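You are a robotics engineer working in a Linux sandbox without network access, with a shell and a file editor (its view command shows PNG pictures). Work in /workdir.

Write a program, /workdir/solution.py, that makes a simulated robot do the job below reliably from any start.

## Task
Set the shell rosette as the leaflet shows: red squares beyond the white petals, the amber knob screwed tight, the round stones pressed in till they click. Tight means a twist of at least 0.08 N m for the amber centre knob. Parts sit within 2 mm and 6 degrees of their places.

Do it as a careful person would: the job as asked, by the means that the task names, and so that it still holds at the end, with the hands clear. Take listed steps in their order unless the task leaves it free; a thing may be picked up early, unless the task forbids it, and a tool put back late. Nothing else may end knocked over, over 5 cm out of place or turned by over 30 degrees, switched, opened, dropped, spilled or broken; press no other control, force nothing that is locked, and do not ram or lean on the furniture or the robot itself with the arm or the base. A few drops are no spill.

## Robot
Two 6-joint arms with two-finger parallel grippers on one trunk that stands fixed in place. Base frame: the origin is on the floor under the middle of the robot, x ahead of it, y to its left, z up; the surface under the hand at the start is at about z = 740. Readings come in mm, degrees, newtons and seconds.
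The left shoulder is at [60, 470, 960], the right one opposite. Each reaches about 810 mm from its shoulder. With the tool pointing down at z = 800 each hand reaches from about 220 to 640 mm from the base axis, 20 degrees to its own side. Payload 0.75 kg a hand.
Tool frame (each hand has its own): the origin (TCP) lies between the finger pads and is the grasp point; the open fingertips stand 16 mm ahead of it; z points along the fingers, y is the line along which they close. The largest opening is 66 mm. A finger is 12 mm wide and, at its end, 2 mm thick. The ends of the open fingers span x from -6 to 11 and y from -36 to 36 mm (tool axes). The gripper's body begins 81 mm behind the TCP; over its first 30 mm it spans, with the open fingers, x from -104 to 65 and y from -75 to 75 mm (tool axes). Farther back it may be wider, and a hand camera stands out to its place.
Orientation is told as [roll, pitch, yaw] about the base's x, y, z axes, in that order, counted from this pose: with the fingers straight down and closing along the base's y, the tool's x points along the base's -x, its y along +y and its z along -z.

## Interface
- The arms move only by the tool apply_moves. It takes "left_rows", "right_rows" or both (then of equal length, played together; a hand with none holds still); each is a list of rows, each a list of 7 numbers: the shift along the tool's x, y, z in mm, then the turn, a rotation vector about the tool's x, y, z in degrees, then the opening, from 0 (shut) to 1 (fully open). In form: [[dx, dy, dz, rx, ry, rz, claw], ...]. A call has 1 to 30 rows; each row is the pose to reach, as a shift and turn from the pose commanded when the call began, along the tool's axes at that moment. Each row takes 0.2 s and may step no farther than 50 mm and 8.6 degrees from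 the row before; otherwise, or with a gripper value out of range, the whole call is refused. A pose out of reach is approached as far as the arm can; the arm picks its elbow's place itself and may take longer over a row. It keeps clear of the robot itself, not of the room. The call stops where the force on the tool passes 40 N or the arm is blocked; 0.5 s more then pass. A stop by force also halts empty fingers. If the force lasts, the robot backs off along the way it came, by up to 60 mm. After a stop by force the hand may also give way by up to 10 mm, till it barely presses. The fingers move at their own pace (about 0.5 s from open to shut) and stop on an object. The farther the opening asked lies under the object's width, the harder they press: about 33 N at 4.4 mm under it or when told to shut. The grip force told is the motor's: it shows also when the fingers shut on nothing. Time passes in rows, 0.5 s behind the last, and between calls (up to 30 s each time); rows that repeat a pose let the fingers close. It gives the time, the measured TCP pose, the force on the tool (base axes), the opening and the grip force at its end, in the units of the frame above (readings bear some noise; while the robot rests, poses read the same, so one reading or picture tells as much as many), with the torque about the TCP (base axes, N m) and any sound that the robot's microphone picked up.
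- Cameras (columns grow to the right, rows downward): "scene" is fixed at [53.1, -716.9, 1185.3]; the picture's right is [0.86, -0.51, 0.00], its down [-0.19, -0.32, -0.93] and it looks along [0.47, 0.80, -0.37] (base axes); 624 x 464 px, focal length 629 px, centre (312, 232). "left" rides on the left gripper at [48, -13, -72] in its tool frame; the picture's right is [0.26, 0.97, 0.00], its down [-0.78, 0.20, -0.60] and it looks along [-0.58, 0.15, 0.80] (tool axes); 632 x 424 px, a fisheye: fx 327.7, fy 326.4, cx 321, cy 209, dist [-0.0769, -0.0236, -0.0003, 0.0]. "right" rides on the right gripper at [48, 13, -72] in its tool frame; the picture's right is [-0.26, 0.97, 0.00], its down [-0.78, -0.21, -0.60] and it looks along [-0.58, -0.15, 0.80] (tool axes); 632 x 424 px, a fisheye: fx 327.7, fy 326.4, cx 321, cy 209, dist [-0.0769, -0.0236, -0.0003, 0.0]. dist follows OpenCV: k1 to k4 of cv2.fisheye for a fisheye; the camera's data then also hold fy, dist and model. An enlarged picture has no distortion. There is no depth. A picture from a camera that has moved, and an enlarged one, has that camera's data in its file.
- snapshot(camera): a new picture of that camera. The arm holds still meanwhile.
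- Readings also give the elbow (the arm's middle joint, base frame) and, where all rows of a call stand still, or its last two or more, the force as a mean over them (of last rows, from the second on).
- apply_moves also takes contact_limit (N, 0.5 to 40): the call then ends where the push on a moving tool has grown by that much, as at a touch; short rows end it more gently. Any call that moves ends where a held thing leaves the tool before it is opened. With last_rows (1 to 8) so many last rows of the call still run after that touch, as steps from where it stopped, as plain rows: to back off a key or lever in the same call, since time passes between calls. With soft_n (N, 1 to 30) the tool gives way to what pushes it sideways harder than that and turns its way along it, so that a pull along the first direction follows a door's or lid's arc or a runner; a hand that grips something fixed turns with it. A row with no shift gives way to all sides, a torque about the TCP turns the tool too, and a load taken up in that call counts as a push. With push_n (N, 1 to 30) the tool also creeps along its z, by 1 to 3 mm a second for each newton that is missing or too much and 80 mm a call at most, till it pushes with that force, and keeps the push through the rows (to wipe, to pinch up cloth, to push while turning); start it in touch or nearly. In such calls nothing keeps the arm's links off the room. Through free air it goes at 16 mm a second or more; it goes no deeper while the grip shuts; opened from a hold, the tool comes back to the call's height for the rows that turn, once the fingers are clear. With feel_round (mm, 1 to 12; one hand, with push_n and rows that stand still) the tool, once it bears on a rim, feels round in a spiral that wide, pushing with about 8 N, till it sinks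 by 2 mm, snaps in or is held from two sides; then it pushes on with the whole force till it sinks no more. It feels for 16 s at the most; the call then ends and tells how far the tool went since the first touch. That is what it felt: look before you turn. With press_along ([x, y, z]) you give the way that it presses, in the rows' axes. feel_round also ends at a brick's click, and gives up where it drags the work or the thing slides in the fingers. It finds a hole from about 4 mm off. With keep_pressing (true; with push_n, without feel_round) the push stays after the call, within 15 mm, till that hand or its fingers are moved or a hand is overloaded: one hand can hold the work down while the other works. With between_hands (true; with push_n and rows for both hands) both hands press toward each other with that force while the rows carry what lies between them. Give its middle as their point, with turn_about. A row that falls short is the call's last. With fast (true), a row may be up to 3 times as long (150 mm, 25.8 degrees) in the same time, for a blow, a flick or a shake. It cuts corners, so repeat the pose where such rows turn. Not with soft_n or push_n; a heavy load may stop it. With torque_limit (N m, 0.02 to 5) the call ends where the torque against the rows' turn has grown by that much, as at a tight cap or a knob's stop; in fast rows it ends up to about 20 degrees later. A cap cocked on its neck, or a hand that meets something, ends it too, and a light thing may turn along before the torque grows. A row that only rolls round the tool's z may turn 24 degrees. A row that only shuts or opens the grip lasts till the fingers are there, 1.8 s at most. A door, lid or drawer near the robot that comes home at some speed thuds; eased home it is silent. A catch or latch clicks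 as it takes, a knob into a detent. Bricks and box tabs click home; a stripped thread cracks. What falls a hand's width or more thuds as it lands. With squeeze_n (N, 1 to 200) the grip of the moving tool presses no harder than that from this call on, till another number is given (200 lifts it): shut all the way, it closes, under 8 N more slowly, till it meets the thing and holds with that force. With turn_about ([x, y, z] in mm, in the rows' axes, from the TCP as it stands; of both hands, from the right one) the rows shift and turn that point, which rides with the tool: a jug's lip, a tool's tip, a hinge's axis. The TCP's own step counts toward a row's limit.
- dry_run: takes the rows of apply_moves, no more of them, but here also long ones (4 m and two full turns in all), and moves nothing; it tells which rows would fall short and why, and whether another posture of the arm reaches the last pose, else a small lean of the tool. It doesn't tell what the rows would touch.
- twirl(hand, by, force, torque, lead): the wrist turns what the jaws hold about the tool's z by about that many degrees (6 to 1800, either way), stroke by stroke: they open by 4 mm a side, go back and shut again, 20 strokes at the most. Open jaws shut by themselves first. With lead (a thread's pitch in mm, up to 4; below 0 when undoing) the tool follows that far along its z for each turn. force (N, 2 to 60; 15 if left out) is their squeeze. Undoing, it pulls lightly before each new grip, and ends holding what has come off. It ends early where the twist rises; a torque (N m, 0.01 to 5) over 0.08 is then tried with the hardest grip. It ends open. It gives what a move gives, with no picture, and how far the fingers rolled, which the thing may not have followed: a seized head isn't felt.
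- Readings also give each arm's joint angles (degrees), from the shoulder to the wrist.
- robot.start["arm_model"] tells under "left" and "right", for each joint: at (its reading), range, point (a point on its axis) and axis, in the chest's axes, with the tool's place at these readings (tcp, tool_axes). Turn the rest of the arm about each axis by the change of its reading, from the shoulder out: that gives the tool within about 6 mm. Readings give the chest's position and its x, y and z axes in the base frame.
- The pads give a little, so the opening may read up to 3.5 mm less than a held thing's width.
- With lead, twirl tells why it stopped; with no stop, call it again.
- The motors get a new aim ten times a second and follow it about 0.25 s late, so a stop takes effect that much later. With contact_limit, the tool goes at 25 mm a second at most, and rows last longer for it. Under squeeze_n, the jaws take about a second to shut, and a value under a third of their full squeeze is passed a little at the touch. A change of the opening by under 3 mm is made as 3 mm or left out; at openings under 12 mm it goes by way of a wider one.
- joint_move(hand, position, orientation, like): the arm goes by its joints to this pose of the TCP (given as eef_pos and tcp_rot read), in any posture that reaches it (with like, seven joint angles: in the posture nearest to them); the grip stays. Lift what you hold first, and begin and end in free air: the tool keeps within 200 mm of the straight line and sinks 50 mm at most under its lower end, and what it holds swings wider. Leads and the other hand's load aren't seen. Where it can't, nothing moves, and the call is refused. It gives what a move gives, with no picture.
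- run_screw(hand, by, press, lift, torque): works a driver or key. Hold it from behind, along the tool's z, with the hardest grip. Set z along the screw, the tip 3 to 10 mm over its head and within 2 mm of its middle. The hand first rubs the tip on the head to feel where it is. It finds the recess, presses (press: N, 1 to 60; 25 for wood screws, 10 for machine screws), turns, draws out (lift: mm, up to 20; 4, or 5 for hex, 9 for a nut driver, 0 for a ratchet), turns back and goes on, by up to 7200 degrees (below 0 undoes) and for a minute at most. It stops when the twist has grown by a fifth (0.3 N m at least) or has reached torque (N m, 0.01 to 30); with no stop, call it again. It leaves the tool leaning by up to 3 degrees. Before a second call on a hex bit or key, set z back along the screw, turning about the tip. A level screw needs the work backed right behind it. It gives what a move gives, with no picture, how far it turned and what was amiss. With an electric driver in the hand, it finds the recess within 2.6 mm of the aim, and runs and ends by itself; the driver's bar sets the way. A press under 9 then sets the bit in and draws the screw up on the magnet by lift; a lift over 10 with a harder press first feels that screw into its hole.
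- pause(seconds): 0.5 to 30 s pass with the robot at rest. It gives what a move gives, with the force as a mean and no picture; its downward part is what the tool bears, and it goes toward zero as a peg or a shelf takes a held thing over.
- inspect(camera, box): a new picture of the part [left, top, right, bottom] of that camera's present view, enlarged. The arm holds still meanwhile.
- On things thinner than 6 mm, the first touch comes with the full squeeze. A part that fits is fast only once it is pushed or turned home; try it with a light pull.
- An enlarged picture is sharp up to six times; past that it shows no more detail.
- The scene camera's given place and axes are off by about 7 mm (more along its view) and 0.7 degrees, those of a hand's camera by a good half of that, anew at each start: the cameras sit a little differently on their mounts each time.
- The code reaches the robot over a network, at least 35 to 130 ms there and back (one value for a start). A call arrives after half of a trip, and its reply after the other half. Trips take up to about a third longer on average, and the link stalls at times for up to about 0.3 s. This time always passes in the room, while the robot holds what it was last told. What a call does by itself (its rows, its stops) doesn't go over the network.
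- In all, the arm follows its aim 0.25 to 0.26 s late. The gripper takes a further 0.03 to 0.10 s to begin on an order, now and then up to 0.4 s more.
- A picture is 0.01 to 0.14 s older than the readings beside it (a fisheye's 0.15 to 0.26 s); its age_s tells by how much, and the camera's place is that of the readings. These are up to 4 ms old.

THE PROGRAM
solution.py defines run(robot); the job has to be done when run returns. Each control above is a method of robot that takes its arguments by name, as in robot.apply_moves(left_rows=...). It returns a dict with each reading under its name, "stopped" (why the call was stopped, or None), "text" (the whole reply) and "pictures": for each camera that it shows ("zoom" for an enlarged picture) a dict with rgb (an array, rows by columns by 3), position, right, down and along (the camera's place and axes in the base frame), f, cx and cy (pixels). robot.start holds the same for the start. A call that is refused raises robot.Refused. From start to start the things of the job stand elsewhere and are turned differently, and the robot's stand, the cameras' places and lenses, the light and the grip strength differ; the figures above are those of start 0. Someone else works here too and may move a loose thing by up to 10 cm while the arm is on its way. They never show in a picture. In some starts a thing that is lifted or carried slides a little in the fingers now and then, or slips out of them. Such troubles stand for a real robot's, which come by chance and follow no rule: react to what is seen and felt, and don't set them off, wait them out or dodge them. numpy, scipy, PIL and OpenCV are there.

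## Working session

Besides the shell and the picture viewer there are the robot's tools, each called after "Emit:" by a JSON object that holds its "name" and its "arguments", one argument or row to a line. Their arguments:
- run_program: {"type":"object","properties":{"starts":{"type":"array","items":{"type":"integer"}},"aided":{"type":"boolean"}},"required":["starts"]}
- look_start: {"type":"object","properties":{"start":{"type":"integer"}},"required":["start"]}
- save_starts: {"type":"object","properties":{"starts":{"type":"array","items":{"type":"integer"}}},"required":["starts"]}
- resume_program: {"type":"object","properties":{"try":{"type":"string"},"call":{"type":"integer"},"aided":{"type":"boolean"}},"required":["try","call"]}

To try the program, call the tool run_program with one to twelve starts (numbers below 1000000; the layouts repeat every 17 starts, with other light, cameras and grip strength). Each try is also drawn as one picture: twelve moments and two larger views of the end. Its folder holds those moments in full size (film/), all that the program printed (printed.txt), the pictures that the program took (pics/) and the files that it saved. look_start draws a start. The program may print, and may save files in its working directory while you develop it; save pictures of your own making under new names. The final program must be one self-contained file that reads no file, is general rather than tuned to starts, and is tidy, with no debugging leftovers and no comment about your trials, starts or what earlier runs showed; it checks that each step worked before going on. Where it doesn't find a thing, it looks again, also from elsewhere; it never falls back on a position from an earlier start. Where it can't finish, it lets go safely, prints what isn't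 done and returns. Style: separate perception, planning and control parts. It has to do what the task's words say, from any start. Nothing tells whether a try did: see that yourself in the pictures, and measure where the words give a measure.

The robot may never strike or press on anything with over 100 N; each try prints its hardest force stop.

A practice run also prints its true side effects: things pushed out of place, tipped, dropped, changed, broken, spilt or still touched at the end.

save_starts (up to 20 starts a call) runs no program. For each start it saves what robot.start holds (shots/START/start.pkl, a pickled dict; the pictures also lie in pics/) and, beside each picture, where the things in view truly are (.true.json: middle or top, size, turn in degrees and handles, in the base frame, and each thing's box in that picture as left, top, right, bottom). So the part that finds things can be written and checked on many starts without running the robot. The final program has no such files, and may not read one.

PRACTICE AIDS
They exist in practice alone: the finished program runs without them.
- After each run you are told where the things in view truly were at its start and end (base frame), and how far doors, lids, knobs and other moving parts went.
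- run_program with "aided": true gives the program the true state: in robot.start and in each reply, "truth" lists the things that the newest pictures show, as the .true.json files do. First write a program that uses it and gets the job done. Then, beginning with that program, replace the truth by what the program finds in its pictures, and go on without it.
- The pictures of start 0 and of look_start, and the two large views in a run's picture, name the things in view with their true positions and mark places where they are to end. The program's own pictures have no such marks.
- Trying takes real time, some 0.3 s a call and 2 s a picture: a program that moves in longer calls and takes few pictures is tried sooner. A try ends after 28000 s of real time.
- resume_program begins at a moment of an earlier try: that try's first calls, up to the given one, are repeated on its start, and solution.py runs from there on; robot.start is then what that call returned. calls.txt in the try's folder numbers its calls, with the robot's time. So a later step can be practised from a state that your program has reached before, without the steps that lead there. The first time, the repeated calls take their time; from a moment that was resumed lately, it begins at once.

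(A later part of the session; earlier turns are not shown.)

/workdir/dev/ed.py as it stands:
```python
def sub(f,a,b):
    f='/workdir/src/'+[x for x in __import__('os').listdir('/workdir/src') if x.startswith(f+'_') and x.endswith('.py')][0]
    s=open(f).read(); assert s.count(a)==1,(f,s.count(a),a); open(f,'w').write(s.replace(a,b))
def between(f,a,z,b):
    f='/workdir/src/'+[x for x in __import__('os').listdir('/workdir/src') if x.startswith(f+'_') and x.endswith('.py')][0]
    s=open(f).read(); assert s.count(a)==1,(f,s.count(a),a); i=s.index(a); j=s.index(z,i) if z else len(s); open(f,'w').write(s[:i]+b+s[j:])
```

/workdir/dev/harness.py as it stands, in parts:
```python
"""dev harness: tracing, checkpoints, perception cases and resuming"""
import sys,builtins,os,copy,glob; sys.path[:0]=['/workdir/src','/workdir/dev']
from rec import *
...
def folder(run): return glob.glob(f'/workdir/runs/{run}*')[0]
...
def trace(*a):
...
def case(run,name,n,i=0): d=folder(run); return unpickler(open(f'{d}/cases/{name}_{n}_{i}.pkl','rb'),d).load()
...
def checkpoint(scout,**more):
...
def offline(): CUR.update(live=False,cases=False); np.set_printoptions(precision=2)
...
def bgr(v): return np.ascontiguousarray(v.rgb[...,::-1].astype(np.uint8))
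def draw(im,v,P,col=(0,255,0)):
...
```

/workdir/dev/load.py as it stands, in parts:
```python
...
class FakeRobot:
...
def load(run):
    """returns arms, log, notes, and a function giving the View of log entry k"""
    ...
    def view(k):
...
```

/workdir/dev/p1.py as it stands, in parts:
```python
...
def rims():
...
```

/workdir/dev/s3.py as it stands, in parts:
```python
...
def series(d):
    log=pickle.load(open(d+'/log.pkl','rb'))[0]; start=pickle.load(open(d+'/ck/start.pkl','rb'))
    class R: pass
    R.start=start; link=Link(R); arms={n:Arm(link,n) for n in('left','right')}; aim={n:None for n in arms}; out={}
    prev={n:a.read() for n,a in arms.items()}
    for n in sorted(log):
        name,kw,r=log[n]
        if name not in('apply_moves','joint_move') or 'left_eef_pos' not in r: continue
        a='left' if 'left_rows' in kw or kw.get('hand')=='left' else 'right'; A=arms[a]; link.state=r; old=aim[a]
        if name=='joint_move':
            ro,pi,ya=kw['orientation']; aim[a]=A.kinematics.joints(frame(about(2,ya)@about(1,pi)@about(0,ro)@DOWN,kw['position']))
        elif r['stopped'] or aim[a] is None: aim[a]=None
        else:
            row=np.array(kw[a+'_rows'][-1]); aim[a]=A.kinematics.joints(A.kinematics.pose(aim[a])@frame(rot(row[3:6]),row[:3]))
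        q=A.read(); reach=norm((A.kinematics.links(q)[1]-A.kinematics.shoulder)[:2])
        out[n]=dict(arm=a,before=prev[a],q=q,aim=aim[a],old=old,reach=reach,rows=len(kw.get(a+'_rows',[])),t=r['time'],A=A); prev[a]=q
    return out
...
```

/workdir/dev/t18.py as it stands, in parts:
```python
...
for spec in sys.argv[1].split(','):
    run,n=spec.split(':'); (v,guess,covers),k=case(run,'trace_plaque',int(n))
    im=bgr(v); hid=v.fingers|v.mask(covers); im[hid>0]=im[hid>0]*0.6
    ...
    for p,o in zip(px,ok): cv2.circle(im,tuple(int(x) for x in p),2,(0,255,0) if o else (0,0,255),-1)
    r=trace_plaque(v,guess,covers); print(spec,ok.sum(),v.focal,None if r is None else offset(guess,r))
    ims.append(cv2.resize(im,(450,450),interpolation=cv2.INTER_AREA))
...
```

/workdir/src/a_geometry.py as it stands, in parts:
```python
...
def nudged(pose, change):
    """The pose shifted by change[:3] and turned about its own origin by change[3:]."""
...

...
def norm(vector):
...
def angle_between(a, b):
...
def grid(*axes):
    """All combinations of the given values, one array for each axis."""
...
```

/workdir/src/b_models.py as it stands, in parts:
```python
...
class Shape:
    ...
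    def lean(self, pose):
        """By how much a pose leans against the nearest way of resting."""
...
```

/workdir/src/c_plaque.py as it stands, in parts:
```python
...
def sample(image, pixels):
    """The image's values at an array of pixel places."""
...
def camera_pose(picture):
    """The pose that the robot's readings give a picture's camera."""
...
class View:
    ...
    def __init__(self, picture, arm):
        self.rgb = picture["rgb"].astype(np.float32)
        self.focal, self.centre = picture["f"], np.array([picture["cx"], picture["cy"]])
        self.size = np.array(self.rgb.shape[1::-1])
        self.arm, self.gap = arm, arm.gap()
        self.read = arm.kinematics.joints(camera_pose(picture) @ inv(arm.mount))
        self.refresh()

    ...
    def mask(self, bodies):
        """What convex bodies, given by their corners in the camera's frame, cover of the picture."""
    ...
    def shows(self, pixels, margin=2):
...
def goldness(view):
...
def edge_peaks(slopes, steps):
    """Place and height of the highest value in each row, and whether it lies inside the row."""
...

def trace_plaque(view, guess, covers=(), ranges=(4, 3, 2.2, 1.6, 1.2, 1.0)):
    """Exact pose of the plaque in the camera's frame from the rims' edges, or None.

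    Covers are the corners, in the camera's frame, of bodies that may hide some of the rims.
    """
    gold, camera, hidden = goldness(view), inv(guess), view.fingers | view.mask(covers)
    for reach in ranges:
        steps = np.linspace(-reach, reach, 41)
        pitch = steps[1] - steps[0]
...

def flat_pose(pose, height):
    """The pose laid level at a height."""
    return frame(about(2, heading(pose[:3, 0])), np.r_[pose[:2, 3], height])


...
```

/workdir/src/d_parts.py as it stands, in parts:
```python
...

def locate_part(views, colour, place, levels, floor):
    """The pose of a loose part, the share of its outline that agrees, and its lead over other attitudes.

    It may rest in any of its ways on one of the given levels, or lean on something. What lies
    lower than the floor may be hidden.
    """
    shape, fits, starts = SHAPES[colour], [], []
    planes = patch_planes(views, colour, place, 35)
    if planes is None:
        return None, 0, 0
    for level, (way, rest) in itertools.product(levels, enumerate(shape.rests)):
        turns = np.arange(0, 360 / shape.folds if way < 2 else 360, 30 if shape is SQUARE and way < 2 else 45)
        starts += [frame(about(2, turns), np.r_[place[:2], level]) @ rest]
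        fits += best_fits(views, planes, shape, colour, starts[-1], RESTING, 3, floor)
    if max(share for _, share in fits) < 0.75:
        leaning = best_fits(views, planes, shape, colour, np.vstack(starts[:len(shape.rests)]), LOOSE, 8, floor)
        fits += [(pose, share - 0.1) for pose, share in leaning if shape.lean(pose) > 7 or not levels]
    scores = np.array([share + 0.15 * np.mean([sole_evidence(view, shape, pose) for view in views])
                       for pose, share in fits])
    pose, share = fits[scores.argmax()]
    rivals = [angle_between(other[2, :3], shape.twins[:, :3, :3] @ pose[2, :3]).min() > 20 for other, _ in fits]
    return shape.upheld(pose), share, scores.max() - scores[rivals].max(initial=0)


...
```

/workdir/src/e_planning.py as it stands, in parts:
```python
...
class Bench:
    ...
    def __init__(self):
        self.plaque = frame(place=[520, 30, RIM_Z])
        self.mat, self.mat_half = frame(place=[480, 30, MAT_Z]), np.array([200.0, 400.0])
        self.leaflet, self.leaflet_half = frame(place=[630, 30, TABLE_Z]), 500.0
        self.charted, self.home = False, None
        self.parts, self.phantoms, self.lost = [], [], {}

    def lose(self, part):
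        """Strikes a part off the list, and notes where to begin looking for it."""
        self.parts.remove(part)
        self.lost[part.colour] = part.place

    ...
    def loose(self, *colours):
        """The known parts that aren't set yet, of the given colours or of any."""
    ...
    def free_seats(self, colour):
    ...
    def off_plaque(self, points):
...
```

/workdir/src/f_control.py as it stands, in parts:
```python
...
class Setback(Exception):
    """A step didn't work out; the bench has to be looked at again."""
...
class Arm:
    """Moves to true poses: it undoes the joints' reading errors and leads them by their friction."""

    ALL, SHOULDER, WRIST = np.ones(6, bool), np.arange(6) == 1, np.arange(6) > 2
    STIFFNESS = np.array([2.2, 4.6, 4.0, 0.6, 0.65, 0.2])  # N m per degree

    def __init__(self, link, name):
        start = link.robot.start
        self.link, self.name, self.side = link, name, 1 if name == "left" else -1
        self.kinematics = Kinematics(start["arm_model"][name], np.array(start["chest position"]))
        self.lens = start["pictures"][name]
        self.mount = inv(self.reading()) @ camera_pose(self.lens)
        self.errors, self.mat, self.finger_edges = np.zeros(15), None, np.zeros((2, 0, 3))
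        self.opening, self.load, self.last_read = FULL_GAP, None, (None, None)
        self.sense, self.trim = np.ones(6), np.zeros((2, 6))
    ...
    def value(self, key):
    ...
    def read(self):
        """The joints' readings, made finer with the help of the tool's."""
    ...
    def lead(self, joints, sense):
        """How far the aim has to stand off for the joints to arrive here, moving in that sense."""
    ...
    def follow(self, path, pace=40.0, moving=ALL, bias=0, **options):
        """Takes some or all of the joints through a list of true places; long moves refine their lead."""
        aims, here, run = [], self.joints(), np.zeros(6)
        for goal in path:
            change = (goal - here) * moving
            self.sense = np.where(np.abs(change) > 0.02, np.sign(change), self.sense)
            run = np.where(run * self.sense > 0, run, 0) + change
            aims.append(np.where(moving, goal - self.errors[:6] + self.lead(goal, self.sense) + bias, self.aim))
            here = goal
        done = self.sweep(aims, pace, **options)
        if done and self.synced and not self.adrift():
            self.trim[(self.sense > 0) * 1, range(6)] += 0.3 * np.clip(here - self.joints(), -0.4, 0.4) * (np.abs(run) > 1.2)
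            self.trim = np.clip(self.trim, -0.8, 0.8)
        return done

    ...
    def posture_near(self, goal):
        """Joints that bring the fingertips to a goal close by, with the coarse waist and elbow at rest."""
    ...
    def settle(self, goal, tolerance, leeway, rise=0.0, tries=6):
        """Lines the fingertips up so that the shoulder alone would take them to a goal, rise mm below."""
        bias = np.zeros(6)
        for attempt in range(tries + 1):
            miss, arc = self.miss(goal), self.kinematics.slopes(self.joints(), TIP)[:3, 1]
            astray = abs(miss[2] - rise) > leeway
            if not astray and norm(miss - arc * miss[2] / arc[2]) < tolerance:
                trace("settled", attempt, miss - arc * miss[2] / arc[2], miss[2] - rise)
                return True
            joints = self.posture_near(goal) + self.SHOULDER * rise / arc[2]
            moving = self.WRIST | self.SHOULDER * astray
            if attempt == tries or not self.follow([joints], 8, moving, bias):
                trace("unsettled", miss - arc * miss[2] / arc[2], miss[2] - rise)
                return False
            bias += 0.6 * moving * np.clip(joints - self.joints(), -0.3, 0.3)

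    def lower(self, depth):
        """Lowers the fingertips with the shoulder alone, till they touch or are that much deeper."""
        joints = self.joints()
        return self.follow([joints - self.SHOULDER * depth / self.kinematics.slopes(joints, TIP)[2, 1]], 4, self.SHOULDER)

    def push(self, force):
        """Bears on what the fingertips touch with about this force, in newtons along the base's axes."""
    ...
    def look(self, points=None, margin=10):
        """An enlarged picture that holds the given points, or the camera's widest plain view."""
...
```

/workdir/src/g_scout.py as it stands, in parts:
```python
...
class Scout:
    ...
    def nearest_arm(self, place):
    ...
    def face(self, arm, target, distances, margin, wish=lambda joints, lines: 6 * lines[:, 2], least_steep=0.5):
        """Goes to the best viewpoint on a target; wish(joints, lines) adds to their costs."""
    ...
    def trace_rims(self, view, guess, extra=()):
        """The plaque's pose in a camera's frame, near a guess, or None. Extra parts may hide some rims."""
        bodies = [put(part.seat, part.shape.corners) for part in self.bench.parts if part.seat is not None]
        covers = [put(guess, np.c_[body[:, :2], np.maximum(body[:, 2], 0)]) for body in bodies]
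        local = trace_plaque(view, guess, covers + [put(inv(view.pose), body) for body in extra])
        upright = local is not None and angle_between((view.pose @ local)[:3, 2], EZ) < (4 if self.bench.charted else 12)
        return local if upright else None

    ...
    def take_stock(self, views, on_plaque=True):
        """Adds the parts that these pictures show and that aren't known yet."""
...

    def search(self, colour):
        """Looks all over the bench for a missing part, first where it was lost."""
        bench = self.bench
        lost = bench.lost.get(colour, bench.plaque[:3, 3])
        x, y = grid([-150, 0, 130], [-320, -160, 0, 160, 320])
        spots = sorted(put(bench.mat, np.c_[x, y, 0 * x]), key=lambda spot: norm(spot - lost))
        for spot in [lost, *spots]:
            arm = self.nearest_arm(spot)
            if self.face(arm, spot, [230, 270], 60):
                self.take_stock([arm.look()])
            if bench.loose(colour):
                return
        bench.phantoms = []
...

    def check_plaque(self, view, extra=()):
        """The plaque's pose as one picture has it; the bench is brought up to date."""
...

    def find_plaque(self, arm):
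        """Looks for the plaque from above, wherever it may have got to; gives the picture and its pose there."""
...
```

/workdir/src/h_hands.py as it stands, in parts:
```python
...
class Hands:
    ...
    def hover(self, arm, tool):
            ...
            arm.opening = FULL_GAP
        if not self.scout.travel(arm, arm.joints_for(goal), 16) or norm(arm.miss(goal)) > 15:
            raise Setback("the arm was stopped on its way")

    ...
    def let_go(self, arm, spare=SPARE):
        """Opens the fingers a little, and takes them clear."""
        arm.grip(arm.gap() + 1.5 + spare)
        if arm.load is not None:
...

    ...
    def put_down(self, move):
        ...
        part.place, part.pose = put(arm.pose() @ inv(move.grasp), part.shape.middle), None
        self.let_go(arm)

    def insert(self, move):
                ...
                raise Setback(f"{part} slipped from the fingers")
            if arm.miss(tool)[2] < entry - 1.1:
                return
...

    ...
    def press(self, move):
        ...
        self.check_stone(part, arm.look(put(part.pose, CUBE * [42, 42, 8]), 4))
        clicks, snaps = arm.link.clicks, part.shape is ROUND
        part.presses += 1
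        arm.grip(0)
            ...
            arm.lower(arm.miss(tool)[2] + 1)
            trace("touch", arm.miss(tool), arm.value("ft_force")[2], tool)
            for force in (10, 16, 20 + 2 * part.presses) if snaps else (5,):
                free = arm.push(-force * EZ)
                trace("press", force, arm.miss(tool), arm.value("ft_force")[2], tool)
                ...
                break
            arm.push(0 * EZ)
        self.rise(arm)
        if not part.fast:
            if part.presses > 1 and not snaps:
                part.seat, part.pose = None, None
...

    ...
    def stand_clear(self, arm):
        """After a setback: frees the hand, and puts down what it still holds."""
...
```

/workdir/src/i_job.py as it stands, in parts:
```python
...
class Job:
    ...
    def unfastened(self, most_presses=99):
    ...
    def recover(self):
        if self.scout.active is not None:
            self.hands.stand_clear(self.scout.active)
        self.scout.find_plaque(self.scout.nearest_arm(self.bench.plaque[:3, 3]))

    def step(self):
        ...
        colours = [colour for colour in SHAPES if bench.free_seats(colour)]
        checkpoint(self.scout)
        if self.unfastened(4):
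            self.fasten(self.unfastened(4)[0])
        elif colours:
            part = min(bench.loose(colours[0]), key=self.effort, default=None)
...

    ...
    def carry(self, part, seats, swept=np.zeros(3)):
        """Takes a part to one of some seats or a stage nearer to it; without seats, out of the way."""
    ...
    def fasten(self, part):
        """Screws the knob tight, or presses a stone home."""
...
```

View /workdir/tmp/a.png

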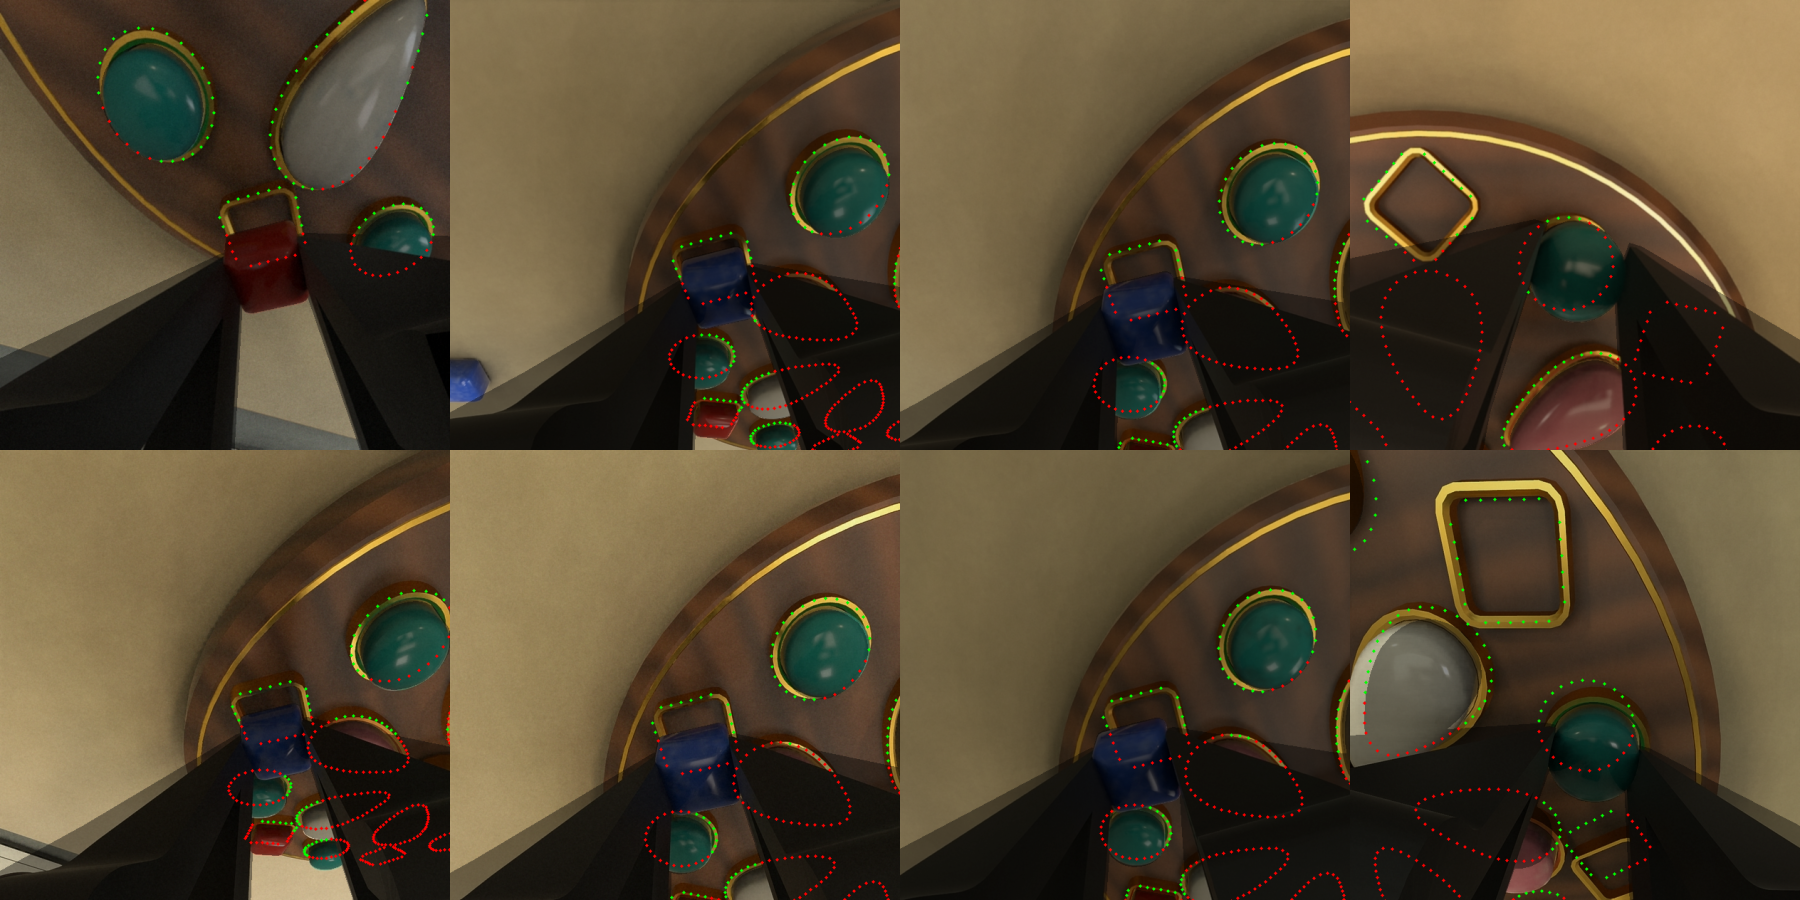

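```bash
cd /workdir; cp -r src tmp/src_026; cat > /tmp/e.py <<'E'
from ed import *
# 1 view pose from the tool's readings
sub('c','''        self.arm, self.gap = arm, arm.gap()
        self.read = arm.kinematics.joints(camera_pose(picture) @ inv(arm.mount))
''','''        self.arm, self.gap, self.read = arm, arm.gap(), arm.read()
''')
# 6 level prior
between('c','def trace_plaque(','def flat_pose','''def trace_plaque(view, guess, covers, level):
    """Exact pose of the plaque in the camera's frame from the rims' edges, or None.

    Covers are the corners, in the camera's frame, of bodies that may hide some of the rims. Where
    the guess is known to lie level, a few rims are enough.
    """
    gold, camera, hidden = goldness(view), inv(guess), view.fingers | view.mask(covers)
    for reach in (4, 3, 2.2, 1.6, 1.2, 1.0):
        steps = np.linspace(-reach, reach, 41)
        pitch = steps[1] - steps[0]
        local = put(inv(camera), RIM[:, None] + RIM_NORMALS[:, None] * steps[:, None])
        pixels = view.pixels(local)
        seen = view.shows(pixels).all(1) & (local[:, 0, 2] > 20) & ~sample(hidden, pixels[:, 10:31]).any(1)
        values = sample(gold, pixels)
        slopes = -ndimage.gaussian_filter1d(values, max(1, 0.25 / pitch), axis=1, order=1) / pitch
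        place, height, inside = edge_peaks(slopes, steps)
        found = seen & inside & (height > 0.2 * values.mean(1))
        if found.sum() < 20:
            return None
        points, normals = RIM[found], RIM_NORMALS[found]
        rays = put(inv(camera), points + normals * place[found, None])

        def misses(change):
            moved = nudged(camera, change)
            turned = rays @ moved[:3, :3].T
            hits = moved[:3, 3] - turned * (moved[2, 3] / turned[:, 2:])
            leaning = np.degrees(moved[:2, :3] @ guess[:3, 2])
            return np.r_[((hits - points) * normals).sum(1), 0.01 * change, 0.2 * level * leaning]

        fit = optimize.least_squares(misses, np.zeros(6), loss="cauchy", f_scale=reach / 6, max_nfev=12)
        camera = nudged(camera, fit.x)
    agreeing = (np.abs(fit.fun[:len(points)]) < max(0.3, 0.6 * camera[2, 3] / view.focal)).sum()
    needed = np.clip(0.6 * seen.sum(), 28 if level else 60, 60)
    return inv(camera) if agreeing > max(needed, 0.45 * seen.sum()) else None


''')
sub('g','''        local = trace_plaque(view, guess, covers + [put(inv(view.pose), body) for body in extra])
''','''        covers += [put(inv(view.pose), body) for body in extra]
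        local = trace_plaque(view, guess, covers, self.bench.charted and angle_between((view.pose @ guess)[:3, 2], EZ) < 0.1)
''')
# 2 idle joints rest in the middle of their friction; settle comes from one side
sub('f','''        aims, here, run = [], self.joints(), np.zeros(6)
''','''        aims, here, run = [], self.joints(), np.zeros(6)
        idle = self.read() + self.lead(self.read(), 0)
''')
sub('f','''self.lead(goal, self.sense) + bias, self.aim))''','''self.lead(goal, self.sense) + bias, idle))''')
between('f','''        bias = np.zeros(6)
        for attempt''','    def lower','''        bias, sense = np.zeros(6), np.zeros(6)
        for attempt in range(tries + 1):
            miss, arc = self.miss(goal), self.kinematics.slopes(self.joints(), TIP)[:3, 1]
            astray = abs(miss[2] - rise) > leeway * (1 + attempt / 6)
            if not astray and norm(miss - arc * miss[2] / arc[2]) < tolerance * (1 + attempt / 10):
                trace("settled", attempt, miss - arc * miss[2] / arc[2], miss[2] - rise)
                return True
            joints = self.posture_near(goal) + self.SHOULDER * rise / arc[2]
            moving = self.WRIST | self.SHOULDER * astray
            before, sense = sense, np.where(moving, np.sign(joints - self.joints()), sense)
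            bias = np.where(sense == before, bias, -self.SHORT * sense)
            if attempt == tries or not self.follow([joints], 8, moving, bias):
                trace("unsettled", miss - arc * miss[2] / arc[2], miss[2] - rise)
                return False
            bias += 0.7 * moving * np.clip(joints - self.joints(), -0.3, 0.3)

''')
sub('f','''    STIFFNESS = np.array([2.2, 4.6, 4.0, 0.6, 0.65, 0.2])  # N m per degree
''','''    STIFFNESS = np.array([2.2, 4.6, 4.0, 0.6, 0.65, 0.2])  # N m per degree
    SHORT = np.array([0, 0.12, 0, 0.04, 0.04, 0.04])  # fine moves aim this much short, as turning back is coarse
''')
# 3 ease off before opening
sub('h','''        """Opens the fingers a little, and takes them clear."""
''','''        """Eases off, opens the fingers a little, and takes them clear."""
        arm.push(0 * EZ)
''')
sub('h','''        arm.push(0 * EZ)
        self.let_go(arm)
        return stiff''','''        self.let_go(arm)
        return stiff''')
sub('h','''        arm.push(0 * EZ)
        self.let_go(arm)
        return hits''','''        self.let_go(arm)
        return hits''')
sub('h','norm(arm.miss(goal)) > 15:','norm(arm.miss(goal)) > 25:')
E
cd dev; PYTHONPATH=. python3 /tmp/e.py; cd ..; sed -i 's/(v,guess,covers),k=case/(v,guess,covers,*_),k=case/; s/r=trace_plaque(v,guess,covers)/r=trace_plaque(v,guess,covers,True)/' dev/t18.py;  python3 dev/t18.py 026_start0:1142,026_start8:1080,026_start8:1133,026_start9:783,026_start9:998,026_start9:1021,026_start14:1002,026_start6:695; grep -h -E " (touch|press) " runs/026_start{0,4,9,12}/trace.txt | awk '{$1="";print}' | head -70
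```

```text
026_start0:1142 69 468.3 [-0.03 -0.22  0.66 -0.01  0.09  0.07]
026_start8:1080 77 491.6 [-0.29  0.03 -0.21 -0.06 -0.08 -0.06]
026_start8:1133 65 557.5 [ 0.69 -0.3   0.27 -0.03 -0.01 -0.06]
026_start9:783 42 673.5 [ 0.48 -0.59 -0.28 -0.16 -0.47 -0.07]
026_start9:998 72 479.2 [-0.4   0.22  0.31 -0.09 -0.15 -0.05]
026_start9:1021 65 556.4 [ 0.4  -0.33 -0.25 -0.04  0.11  0.02]
026_start14:1002 67 549.1 [ 0.19 -0.67  0.87 -0.02 -0.2  -0.14]
026_start6:695 99 602.8 [ 2.75  4.17 -9.2   2.89  4.26  3.11]
 ==== press left 0.00
 touch [0.8 0.4 0.1] 6.10 TRUE z 777 tilt 0
 press 5 [0.7 0.3 0.0] 10.00 TRUE z 777 tilt 0
 ==== press left 0.00
 touch [-1.4 1.4 -0.1] 8.20 TRUE z 777 tilt 0
 press 5 [-1.6 1.6 -0.2] 9.80 TRUE z 777 tilt 0
 ==== press left 2.50
 touch [1.7 -0.3 0.2] 3.50 TRUE z 777 tilt 0
 press 5 [1.7 0.0 -0.4] 12.50 TRUE z 777 tilt 0
 ==== press left 5.00
 touch [0.2 -0.6 0.1] 5.00 TRUE z 777 tilt 0
 press 5 [0.3 -0.6 -0.3] 11.80 TRUE z 777 tilt 0
 ==== press left 0.00
 touch [-0.9 -0.8 -0.1] 5.40 TRUE z 777 tilt 0
 press 5 [-0.9 -0.8 -0.2] 8.40 TRUE z 777 tilt 0
 ==== press left 0.00
 touch [0.0 0.8 -0.1] 7.70 TRUE z 777 tilt 0
 press 5 [-0.1 0.8 -0.3] 11.00 TRUE z 777 tilt 1
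 ==== press left 0.00
 touch [0.4 -1.4 1.2] 5.30 TRUE z 779 tilt 1
 press 10 [0.0 -0.9 0.2] 14.70 TRUE z 777 tilt 1
 ==== press left 0.00
 touch [0.1 -0.8 2.7] 12.30 TRUE z 779 tilt 7
 press 10 [-0.2 -0.9 2.3] 11.90 TRUE z 779 tilt 6
 press 16 [0.3 -1.7 1.2] 15.50 TRUE z 778 tilt 3
 press 22 [0.3 -1.2 0.3] 27.80 TRUE z 777 tilt 1
 ==== press left 0.00
 touch [-0.0 -0.6 1.1] 11.00 TRUE z 778 tilt 1
 press 10 [-0.1 -0.2 0.4] 14.90 TRUE z 777 tilt 1
 ==== press left 0.00
 touch [-0.4 -1.1 1.0] 6.30
 press 10 [-0.9 -0.9 -0.4] 11.10
 ==== press right 7.50
 touch [0.5 0.4 0.8] 3.50
 press 10 [0.3 -0.6 0.0] 10.40
 press 16 [0.2 -0.6 -0.2] 15.50
 press 22 [0.1 -0.8 0.0] 20.40
 touch [-0.3 0.4 0.8] 3.00
 press 10 [-0.4 -1.0 -0.3] 15.20
 press 16 [-0.5 -1.3 -0.2] 14.80
 press 22 [-0.6 -1.2 -0.2] 21.70
 touch [-0.8 -0.1 1.1] 2.70
 press 10 [-1.0 -0.8 -0.5] 13.80
 ==== press left 10.00
 touch [1.2 -0.0 1.4] 6.90
 press 10 [0.3 0.8 -0.1] 12.40
 ==== press right 0.00
 touch [-0.5 -0.2 -0.7] 5.00 TRUE z 777 tilt 0
 press 5 [-0.5 -0.3 -0.8] 10.00 TRUE z 777 tilt 0
 ==== press left 0.00
 touch [1.4 -2.0 0.5] 5.20 TRUE z 777 tilt 0
 press 5 [1.4 -2.0 0.2] 15.10 TRUE z 777 tilt 0
 ==== press right 10.00
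 touch [-1.8 -1.1 -0.5] 6.40 TRUE z 777 tilt 0
 press 5 [-1.8 -1.2 -0.5] 8.40 TRUE z 777 tilt 0
 ==== press right 0.00
 touch [-0.1 -2.0 -0.9] 5.30 TRUE z 777 tilt 0
 press 5 [0.1 -2.0 -1.2] 14.90 TRUE z 777 tilt 0
 ==== press right 0.00
 touch [0.1 -1.0 -0.9] 4.50 TRUE z 777 tilt 0
 press 5 [0.3 -1.0 -1.2] 14.40 TRUE z 777 tilt 0
 ==== press left 2.50
 touch [-0.6 -1.3 0.4] 2.50 TRUE z 777 tilt 1
 press 5 [-0.9 -1.1 0.1] 10.80 TRUE z 777 tilt 1
 ==== press left 0.00
 touch [0.4 0.0 0.5] 6.70 TRUE z 777 tilt 0
 press 5 [0.4 0.0 0.3] 12.90 TRUE z 777 tilt 0
 ==== press left 2.50
 touch [-0.5 -0.9 3.1] 3.40 TRUE z 779 tilt 5
 press 5 [-0.8 -0.3 0.7] 9.80 TRUE z 777 tilt 0
```

```bash
cd /workdir; sed -n 225,335p runs/026_start6/trace.txt | cut -c1-140; grep -h " seat teal" runs/026*/trace.txt | awk '{print $4,$5,$6,$7,$8,$10}' | tr -d '[]' | awk '{printf "%.1f/%.1f/%.0f/%s ", sqrt($1*$1+$2*$2),$3,sqrt($4*$4+$5*$5),$6}'
```

```text
 458 plaque [1.5 1.2 0.1 -0.6 0.2 -0.1]
 462 settled 3 [0.3 -0.4 0.0] -1.38
 463 lowered [0.1 -0.1 4.4] 9.20 
 464 pushed [-0.0 0.0 4.3] 9.40 
 466 in hand [-0.7 0.0 0.4 0.0 -0.9 0.0] 0.91
 466 plaque [0.2 -0.1 0.3 -0.6 0.2 0.0]
 470 settled 4 [-0.2 0.5 0.0] -2.01
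 471 lowered [0.7 0.5 3.9] 8.50 
 472 pushed [0.5 0.7 3.8] 7.90 
 474 ==== press left 0.00
 476 plaque [-0.2 -0.1 -0.0 -0.6 0.2 0.0]
 476 seat teal [-0.9 -0.8 0.3 0.4 -0.3 -0.1] 0.31 
 479 settled 1 [-0.4 0.5 0.0] 0.32
 480 touch [1.9 -0.1 4.3] 7.50 
 481 press 10 [2.9 0.3 3.5] 13.20 
 482 press 16 [5.6 2.2 2.0] 16.30 
 490 unsettled [1.0 -0.8 0.0] -1.21
 491 touch [0.7 -0.4 4.7] 10.10 
 492 press 10 [0.7 -0.3 4.5] 16.80 
 493 press 16 [0.8 -0.3 4.4] 23.70 
 494 press 22 [0.7 -0.2 4.4] 27.50 
 497 settled 1 [-0.7 -0.0 0.0] 2.09
 498 touch [1.1 -0.8 4.1] 8.50 
 499 press 10 [1.1 -0.7 4.0] 16.10 
 500 press 16 [1.2 -0.6 3.9] 23.70 
 501 press 22 [1.2 -0.6 3.9] 27.80 
 503 SETBACK the teal round stone doesn't go home
 505 found plaque [-0.6 -0.3 0.0 0.0 0.0 -0.2]
 505 ==== press left 0.00
 507 plaque [0.6 0.9 0.1 -0.6 0.2 0.2]
 507 seat teal [-0.8 -0.8 0.3 0.3 -0.3 -0.1] 0.44 
 510 settled 1 [-0.2 -0.2 0.0] -0.76
 511 touch [1.3 -0.8 4.3] 8.40 
 512 press 10 [1.4 -0.7 4.2] 17.90 
 513 press 16 [1.4 -0.6 4.2] 23.60 
 514 press 24 [1.5 -0.5 4.0] 31.30 
 518 settled 2 [-0.0 -0.7 0.0] 1.55
 519 touch [0.9 -2.1 3.2] 6.30 
 520 press 10 [1.3 -1.8 2.8] 16.40 
 521 press 16 [2.0 -1.7 2.3] 20.40 
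 522 press 24 [3.0 -1.4 2.1] 28.70 
 524 SETBACK the teal round stone doesn't go home
 526 found plaque [-0.1 -1.3 0.0 0.0 0.0 -0.2]
 526 ==== press left 0.00
 528 plaque [-0.1 1.1 0.0 -0.6 0.2 0.2]
 528 seat teal [-0.8 -0.6 0.5 0.3 -0.2 0.1] 0.44 
 531 settled 1 [-0.1 0.3 0.0] -0.15
 532 touch [1.1 -0.5 3.9] 10.00 
 533 press 10 [1.1 -0.4 3.6] 16.90 
 534 press 16 [1.3 -0.4 3.6] 23.70 
 535 press 26 [1.4 -0.2 3.6] 33.40 
 540 settled 3 [0.9 -0.4 0.0] -0.97
 541 touch [2.0 -0.7 3.3] 6.30 
 542 press 10 [2.8 -0.7 2.6] 17.30 
 543 press 16 [4.4 0.2 2.1] 19.90 
 544 press 26 [7.7 2.6 0.8] 28.10 
 546 SETBACK the teal round stone doesn't go home
 548 found plaque [0.2 -0.9 0.0 0.0 0.0 -0.0]
 548 ==== press left 0.00
 550 plaque [-0.2 1.0 -0.0 -0.6 0.2 0.0]
 550 seat teal [0.2 -3.3 0.8 2.8 -0.2 -0.0] 0.30 
 550 SETBACK the teal round stone doesn't sit in its setting
 552 found plaque [-0.4 -0.6 0.0 0.0 0.0 -0.2]
 552 ==== teal [272.2 163.7 757.7] 0 6
 554 measure teal 1 0.84 0.74 [278.4 161.6 750.5] [1.0 -0.0 0.0] 0.00
 554 plan left False tilt 10.00 10.00
 556 pick refit [-0.8 1.1 0.6 0.0 0.0 0.6] 0.95
 557 settled 0 [-1.3 -0.4 0.0] 0.19
 558 settled 1 [-0.3 0.2 0.0] 0.71
 559 shut 19.10 20.90 [0.3 -0.1 0.2]
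 562 in hand [-0.1 -0.1 0.4 0.0 -0.2 -0.0] 0.93
 564 down [-2.2 1.6 -0.2]
 566 ==== teal [291.8 253.9 757.7] 0 6
 568 measure teal 1 0.91 0.45 [289.4 252.7 750.1] [0.0 0.0 1.0] 0.00
 568 plan left True tilt 0.00 0.00
 571 pick refit [1.5 0.3 0.4 -0.0 0.0 0.2] 0.91
 572 settled 0 [-0.6 1.4 0.0] -1.08
 573 settled 1 [0.5 0.5 -0.0] -0.76
 574 shut 19.10 20.90 [-0.3 1.2 -1.2]
 577 in hand [1.5 -0.2 -0.3 -0.0 -0.3 0.0] 0.63
 577 plaque [0.6 0.5 0.1 -0.6 0.2 0.2]
 582 !! snap 
 584 unsettled [2.7 -0.5 0.0] 4.53
 585 lowered [5.5 -2.4 13.4] 17.00 TRUE z 792 tilt 16
 586 pushed [5.3 -1.8 13.4] 10.20 TRUE z 792 tilt 16
 588 in hand [1.7 0.2 -1.8 -0.0 1.4 -0.0] 0.38
 588 plaque [-0.1 0.5 -0.1 -0.6 0.3 0.2]
 595 unsettled [1.3 -0.9 0.0] 6.38
 596 lowered [4.5 -3.3 15.4] 20.90 TRUE z 792 tilt 14
 597 pushed [4.3 -2.9 15.3] 10.30 TRUE z 792 tilt 15
 599 in hand [1.0 -0.1 -1.7 -0.0 0.8 -0.0] 0.33
 599 SETBACK the teal round stone sits badly in the fingers
 602 found plaque [-0.0 -1.0 0.0 0.0 0.0 0.1]
 604 in hand [-0.7 0.1 1.2 -0.0 2.8 -0.0] 0.53
 607 down [-1.0 -1.7 2.3]
 611 found plaque [0.6 0.5 0.0 0.0 0.0 -0.0]
 611 ==== teal [345.9 293.9 757.7] 0 6
 613 measure teal 1 0.89 0.52 [344.6 291.3 749.8] [0.0 0.0 1.0] 0.01
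 613 plan left True tilt 0.01 0.00
 615 pick refit [0.8 1.7 0.0 -0.0 0.0 0.1] 0.93
 616 settled 0 [0.2 1.1 0.0] -0.42
 617 settled 1 [0.5 -0.1 0.0] -0.59
 618 shut 19.20 20.90 [-0.4 0.1 -1.3]
 621 in hand [3.0 -0.4 -2.9 -0.0 1.5 -0.0] 0.41
 621 plaque [-0.8 0.3 0.1 -0.6 0.3 -0.1]
 621 SETBACK the teal round stone can't be set as it is held
 624 found plaque [0.3 -0.5 0.0 0.0 0.0 -0.1]
 626 in hand [-2.4 0.3 3.4 0.0 -2.1 0.0] 0.88
 628 down [-1.1 1.7 -1.0]
 632 found plaque [-0.5 -0.9 0.0 0.0 0.0 0.3]
 632 ==== teal [272.8 34.1 757.7] 0 6
0.2/1.0/0/0.82 0.4/1.2/0/0.69 0.2/0.9/0/0.72 0.4/1.3/0/0.82 0.3/1.0/0/0.68 0.4/0.9/0/0.79 0.1/0.4/0/0.58 0.3/0.4/1/0.53 0.9/0.0/1/0.12 0.8/0.6/1/0.37 0.1/0.5/0/0.69 0.5/0.5/1/0.39 0.0/0.0/0/0 0.1/1.0/0/0.37 0.4/1.1/0/0.71 0.1/1.2/0/0.76 0.4/1.0/0/0.80 0.2/1.0/0/0.81 0.0/1.1/0/0.82 0.4/1.8/1/0.61 0.3/0.8/0/0.31 0.1/0.2/0/0.76 0.3/0.3/0/0.81 0.3/0.3/1/0.94 0.1/0.4/0/0.59 0.0/0.2/0/0.57 0.1/1.1/0/0.79 0.4/1.1/1/0.74 0.1/1.0/0/0.76 0.2/1.2/0/0.81 0.1/0.9/0/0.81 0.1/1.1/0/0.75 0.2/1.1/0/0.75 0.8/0.0/1/0.38 0.2/0.3/0/0.53 1.1/-0.1/1/0.17 0.8/0.6/1/0.38 0.0/0.2/0/0.64 0.5/0.5/1/0.42 0.0/0.4/0/0.56 0.4/1.1/0/0.76 0.3/1.1/0/0.77 0.2/1.1/0/0.71 0.2/1.3/0/0.80 0.1/1.3/0/0.81 0.4/1.1/0/0.82 0.1/0.4/0/0.74 0.2/0.7/1/0.66 0.9/0.4/1/0.57 0.4/0.3/0/0.45 0.4/0.4/0/0.37 0.2/0.6/1/0.80 1.2/0.3/0/0.31 1.1/0.3/0/0.44 1.0/0.5/0/0.44 3.3/0.8/3/0.30 0.1/1.0/0/0.79 0.2/0.8/0/0.66 0.2/1.0/0/0.83 0.2/0.9/0/0.82 0.2/0.9/0/0.75 0.3/1.0/0/0.81 0.4/1.0/0/0.73 0.4/0.5/1/0.39 0.8/-0.0/1/0.32 0.0/0.2/0/0.59 0.1/0.2/0/0.67 0.9/0.0/1/0.15 0.1/0.9/0/0.38 0.1/0.4/0/0.47 0.3/0.9/0/0.69 0.6/1.0/0/0.77 0.4/0.8/0/0.68 0.4/1.0/0/0.68 0.2/0.9/0/0.76 0.2/0.9/0/0.71 0.0/0.0/0/0 0.1/0.8/0/0.45 0.1/0.3/0/0.50 0.2/0.5/0/0.75 0.3/0.3/0/0.76 0.6/0.5/1/0.38 0.0/0.0/0/0.00 1.2/0.7/1/0.35 
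```

```bash
cd /workdir; cat > /tmp/e.py <<'E'
from ed import *
sub('e','''self.parts, self.phantoms, self.lost = [], [], {}''','''self.parts, self.phantoms, self.lost = [], [], []''')
sub('e','''        """Strikes a part off the list, and notes where to begin looking for it."""
        self.parts.remove(part)
        self.lost[part.colour] = part.place''','''        """Strikes a part off the list, and notes where to look for it."""
        self.parts.remove(part)
        self.lost.append(part.place)''')
between('g','    def search(self, colour)','    def check_plaque','''    def look_around(self, spot):
        arm = self.nearest_arm(spot)
        if self.face(arm, spot, [230, 270], 60):
            self.take_stock([arm.look()])

    def search(self, colour):
        """Looks all over the bench for a missing part."""
        bench = self.bench
        x, y = grid([-170, -20, 130], [-340, -170, 0, 170, 340])
        for spot in sorted(put(bench.mat, np.c_[x, y, 0 * x]), key=bench.off_plaque):
            self.look_around(spot)
            if bench.loose(colour):
                return
        bench.phantoms = []
        raise Setback(f"the next {colour} {SHAPES[colour].name} is nowhere to be seen")

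''')
sub('i','''        if self.scout.active is not None:
            self.hands.stand_clear(self.scout.active)
        self.scout.find_plaque(self.scout.nearest_arm(self.bench.plaque[:3, 3]))
''','''        """Frees the hand, and looks again at the plaque and for parts that have gone missing."""
        scout, bench = self.scout, self.bench
        if scout.active is not None:
            self.hands.stand_clear(scout.active)
        view, _ = scout.find_plaque(scout.nearest_arm(bench.plaque[:3, 3]))
        scout.take_stock([view])
        while bench.lost:
            scout.look_around(bench.lost.pop())
''')
sub('i','''        checkpoint(self.scout)
        if self.unfastened(4):
            self.fasten(self.unfastened(4)[0])
        elif colours:''','''        strays = [part for part in bench.loose() if bench.off_plaque(part.place) < -5 and part.tries < 12]
        checkpoint(self.scout)
        if strays:
            part = min(strays, key=self.effort)
            self.carry(part, bench.free_seats(part.colour) * (part.colour in colours[:1] and len(strays) == 1))
        elif self.unfastened(4):
            self.fasten(self.unfastened(4)[0])
        elif colours:''')
sub('h','''            if arm.miss(tool)[2] < entry - 1.1:''','''            if arm.miss(tool)[2] < entry - 1.3:''')
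sub('h','''        clicks, snaps = arm.link.clicks, part.shape is ROUND
''','''        clicks, snaps, highest = arm.link.clicks, part.shape is ROUND, 0
''')
sub('h','''            trace("touch", arm.miss(tool), arm.value("ft_force")[2], tool)
''','''            trace("touch", arm.miss(tool), arm.value("ft_force")[2], tool)
            highest = max(highest, arm.miss(tool)[2])
''')
sub('h','''            if part.presses > 1 and not snaps:''','''            if part.presses > 1 + snaps or highest > 3.6:''')
E
cd dev; PYTHONPATH=. python3 /tmp/e.py; cd ..; sed -n 296,318p runs/026_start4/trace.txt | cut -c1-140; sed -n 150,200p runs/026_start0/trace.txt | cut -c1-140
```

```text
 561 settled 2 [-0.3 -0.9 0.0] -0.49
 562 shut 19.10 20.90 [0.0 -0.3 -0.3]
 566 in hand [-0.2 0.1 -0.4 0.0 -0.8 -0.0] 0.76
 566 plaque [0.9 -0.5 -0.1 0.1 0.3 -0.0]
 569 settled 2 [-0.2 0.0 0.0] -1.34
 570 lowered [0.9 -0.6 5.4] 9.40 
 571 pushed [0.2 -0.1 5.0] 2.20 
 573 in hand [2.7 -0.3 -2.4 -0.0 5.7 0.0] 0.62
 573 plaque [0.2 0.2 0.0 0.1 0.2 0.0]
 579 settled 6 [-0.6 0.1 0.0] -0.97
 580 lowered [0.9 -0.8 7.9] 12.10 
 581 pushed [0.7 -0.7 8.0] 12.60 
 583 in hand [3.7 -0.7 -1.7 -0.0 5.8 0.0] 0.51
 583 plaque [-0.2 -1.0 1.1 -0.0 0.2 -0.0]
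 583 SETBACK the teal round stone can't be set as it is held
 586 found plaque [-0.6 1.3 0.0 0.0 0.0 -0.0]
 588 in hand [-4.1 0.5 2.5 0.0 -4.5 -0.0] 0.35
 591 down [-0.1 -0.3 3.2]
 595 found plaque [0.1 0.2 0.0 0.0 0.0 0.1]
 595 ==== teal [330.2 243.9 757.7] 0 3
 597 measure teal 1 0.80 0.53 [328.4 243.0 749.7] [0.0 -0.0 1.0] 0.01
 597 plan left True tilt 0.01 0.00
 599 pick refit [-0.3 0.5 0.1 0.0 -0.0 -0.1] 0.92
 332 ==== press left 0.00
 334 plaque [0.2 -0.1 0.5 0.4 0.2 0.0]
 334 seat white [-0.1 0.3 0.7 1.3 -0.2 0.4] 0.70 TRUE z 777 tilt 0
 338 settled 2 [0.1 0.6 0.0] 0.35
 339 touch [0.8 0.4 0.1] 6.10 TRUE z 777 tilt 0
 340 press 5 [0.7 0.3 0.0] 10.00 TRUE z 777 tilt 0
 341 ==== white [351.9 307.9 762.9] 1 2
 343 measure white 1 0.33 0.03 [340.6 304.5 767.1] [0.5 -0.8 -0.3] 28.81
 346 measure white 2 0.46 0.07 [347.4 301.9 761.0] [0.2 1.0 0.0] 0.06
 348 measure white 3 0.42 0.00 [353.9 311.8 761.2] [0.2 -1.0 -0.0] 0.13
 350 measure white 2 0.40 0.15 [355.1 311.7 760.6] [0.2 -1.0 -0.0] 0.07
 350 plan left False tilt 0.00 0.00
 352 pick refit [0.3 -1.7 0.1 -0.0 0.0 -0.9] 0.33
 352 SETBACK the white petal doesn't lie as it was seen
 354 found plaque [-0.9 0.5 0.0 0.0 0.0 -0.1]
 354 ==== white [351.0 307.6 761.0] 2 2
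 356 measure white 1 0.68 0.06 [352.8 313.1 760.6] [0.2 -1.0 0.0] 0.04
 359 measure white 2 0.47 0.09 [353.5 311.4 760.9] [0.2 -1.0 0.0] 0.07
 361 measure white 3 0.42 0.08 [354.9 312.7 761.3] [0.2 -1.0 0.0] 0.12
 363 measure white 2 0.48 0.18 [354.7 311.1 760.6] [0.2 -1.0 0.0] 0.09
 363 plan left False tilt 39.96 34.00
 365 pick refit [-0.1 1.5 1.2 0.0 0.0 -4.1] 0.53
 368 settled 2 [0.4 -0.4 -0.0] -0.41
 372 settled 4 [0.4 0.8 0.0] 0.35
 373 shut 29.20 39.10 [3.5 0.6 8.5]
 373 SETBACK the fingers didn't close as they should
 377 found plaque [1.1 0.2 0.0 0.0 0.0 0.1]
 377 ==== white [350.6 307.2 761.8] 3 2
 379 measure white 1 0.66 0.18 [353.1 314.7 760.4] [0.2 -1.0 0.0] 0.04
 379 plan left False tilt 39.96 34.00
 381 pick refit [0.8 0.3 0.5 -0.0 -0.0 5.1] 0.27
 381 SETBACK the white petal doesn't lie as it was seen
 383 found plaque [-0.2 -0.0 0.0 0.0 0.0 -0.0]
 383 ==== white [349.3 309.1 760.4] 4 2
 385 measure white 1 0.87 0.21 [353.5 313.4 763.2] [0.0 -1.0 0.0] 10.69
 388 measure white 2 0.83 0.42 [352.6 314.7 762.5] [0.1 -1.0 0.0] 9.72
 388 plan left False tilt 21.52 20.00
 392 pick refit [-0.5 -1.4 -0.2 0.0 0.0 -0.1] 0.95
 393 settled 0 [-0.8 -1.0 0.0] -0.43
 394 settled 1 [0.2 -0.8 0.0] 1.16
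 395 shut 37.10 39.10 [1.1 -1.5 0.7]
 398 in hand [0.6 0.0 0.8 0.0 1.1 -0.1] 0.92
 401 down [0.6 0.6 1.2]
 403 ==== white [348.4 310.4 761.6] 5 2
 405 measure white 1 0.59 0.00 [342.8 311.0 757.6] [0.5 -0.7 0.5] 40.90
 408 measure white 2 0.51 0.13 [342.7 315.7 760.9] [0.2 -1.0 0.0] 0.09
 408 ==== white [348.5 312.4 760.9] 6 2
 410 measure white 1 0.52 0.11 [342.4 316.4 760.4] [0.2 -1.0 0.0] 0.06
 412 measure white 2 0.52 0.21 [341.8 315.4 760.8] [0.2 -1.0 0.0] 0.09
 412 plan left False tilt 29.94 41.00
 415 pick refit [0.7 -1.7 -0.5 -0.0 0.0 1.4] 0.75
```

```bash
cd /workdir; cat dev/t11.py; cat > dev/t19.py <<'E'
import sys; sys.path[:0]=['/workdir/src','/workdir/dev']
from harness import *
from d_parts import *
offline(); ims=[]
for spec in sys.argv[1].split(','):
    run,n=spec.split(':'); a,k=case(run,'locate_part',int(n)); v=a[0][0]; t=time.time()
    pose,share,lead=locate_part(*a,**k); sh=SHAPES[a[1]]
    log=pickle.load(open(folder(run)+'/log.pkl','rb'))[0]; T=log[int(n)][2].get('truth') or []
    T=[t for t in T if np.linalg.norm(np.array(t['centre'])[:2]-a[2][:2])<20]
    print(spec,len(a[0]),round(share,2),round(lead,2),None if pose is None else (pose[:3,3],pose[2,:3],round(sh.lean(pose),1)),[(t['centre'],t['yaw'],t['tilt']) for t in T],round(time.time()-t,1))
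    im=bgr(v)
    if pose is not None:
        im=draw(im,v,put(pose,sh.corners)); im=draw(im,v,put(pose,sh.corners[sh.corners[:,2]==0]),(0,0,255))
    ims.append(cv2.resize(im,(400,400),interpolation=cv2.INTER_AREA))
while len(ims)%4: ims.append(ims[0]*0)
cv2.imwrite('tmp/a.png',np.vstack([np.hstack(ims[i:i+4]) for i in range(0,len(ims),4)]))
E
python3 dev/t19.py 026_start0:343,026_start0:346,026_start0:348,026_start0:356,026_start0:379,026_start0:385,026_start0:405,026_start0:410
```

```text
from harness import *
globals().update({k:v for k,v in M.items() if not k.startswith('__')})
offline(); ims=[]
for spec in sys.argv[1:]:
    run,ns=spec.split(':')
    for n in map(int,ns.split(',')):
        a,k=case(run,'refit_part',n); v=a[0]; sh=SHAPES[a[1]]; pose,share=refit_part(*a,**k); im=bgr(v); print(n,share,offset(a[2],pose))
        Z=600/(2*(sh.radius+14)*v.focal/norm(v.pose[:3,3]-pose[:3,3])); c=v.project(put(pose,sh.middle))
        im=cv2.warpAffine(im,np.array([[Z,0,300-c[0]*Z],[0,Z,340-c[1]*Z]]),(600,600),flags=cv2.INTER_CUBIC); T=lambda p:(p-c)*Z+[300,340]
        im=np.clip(im*1.4,0,255).astype(np.uint8)
        for p in T(silhouette(v,put(pose,sh.corners),60)[1]): cv2.circle(im,tuple(p.round().astype(int)),1,(0,0,255),-1)
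        if os.path.exists(f'{folder(run)}/cases/trace_plaque_{n}_0.pkl'):
            b,k=case(run,'trace_plaque',n); local=trace_plaque(*b,**k)
            if local is not None:
                for p in T(v.pixels(put(local,RIM))): cv2.circle(im,tuple(p.round().astype(int)),1,(0,255,0),-1)
        ims.append(im)
while len(ims)%2: ims.append(0*ims[0])
cv2.imwrite('tmp/a.png',np.vstack([np.hstack(ims[i:i+2]) for i in range(0,len(ims),2)]))
026_start0:343 1 0.33 0.03 (array([340.64, 304.52, 767.05]), array([ 0.53, -0.78, -0.34]), np.float64(28.8)) [([355.0, 305.0, 760.0], 149.0, 90)] 0.3
026_start0:346 2 0.46 0.07 (array([347.45, 301.88, 761.03]), array([0.23, 0.97, 0.  ]), np.float64(0.1)) [] 0.5
026_start0:348 3 0.42 0.0 (array([353.9 , 311.83, 761.18]), array([ 0.23, -0.97, -0.  ]), np.float64(0.1)) [([355.0, 305.0, 760.0], 149.0, 90)] 0.6
026_start0:356 1 0.68 0.06 (array([352.79, 313.09, 760.58]), array([ 0.23, -0.97,  0.  ]), np.float64(0.0)) [([355.0, 305.0, 760.0], 149.0, 90)] 0.4
026_start0:379 1 0.66 0.18 (array([353.08, 314.72, 760.42]), array([ 0.22, -0.97,  0.  ]), np.float64(0.0)) [([353.0, 306.0, 760.0], 144.0, 90)] 0.4
026_start0:385 1 0.87 0.21 (array([353.55, 313.39, 763.16]), array([ 0.04, -1.  ,  0.01]), np.float64(10.7)) [([353.0, 306.0, 760.0], 144.0, 90)] 0.4
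026_start0:405 1 0.59 0.0 (array([342.76, 311.03, 757.64]), array([ 0.52, -0.66,  0.55]), np.float64(40.9)) [([353.0, 311.0, 760.0], -120.0, 90)] 0.4
026_start0:410 1 0.52 0.11 (array([342.44, 316.4 , 760.43]), array([ 0.23, -0.97,  0.  ]), np.float64(0.1)) [([353.0, 311.0, 760.0], -120.0, 90)] 0.4
```

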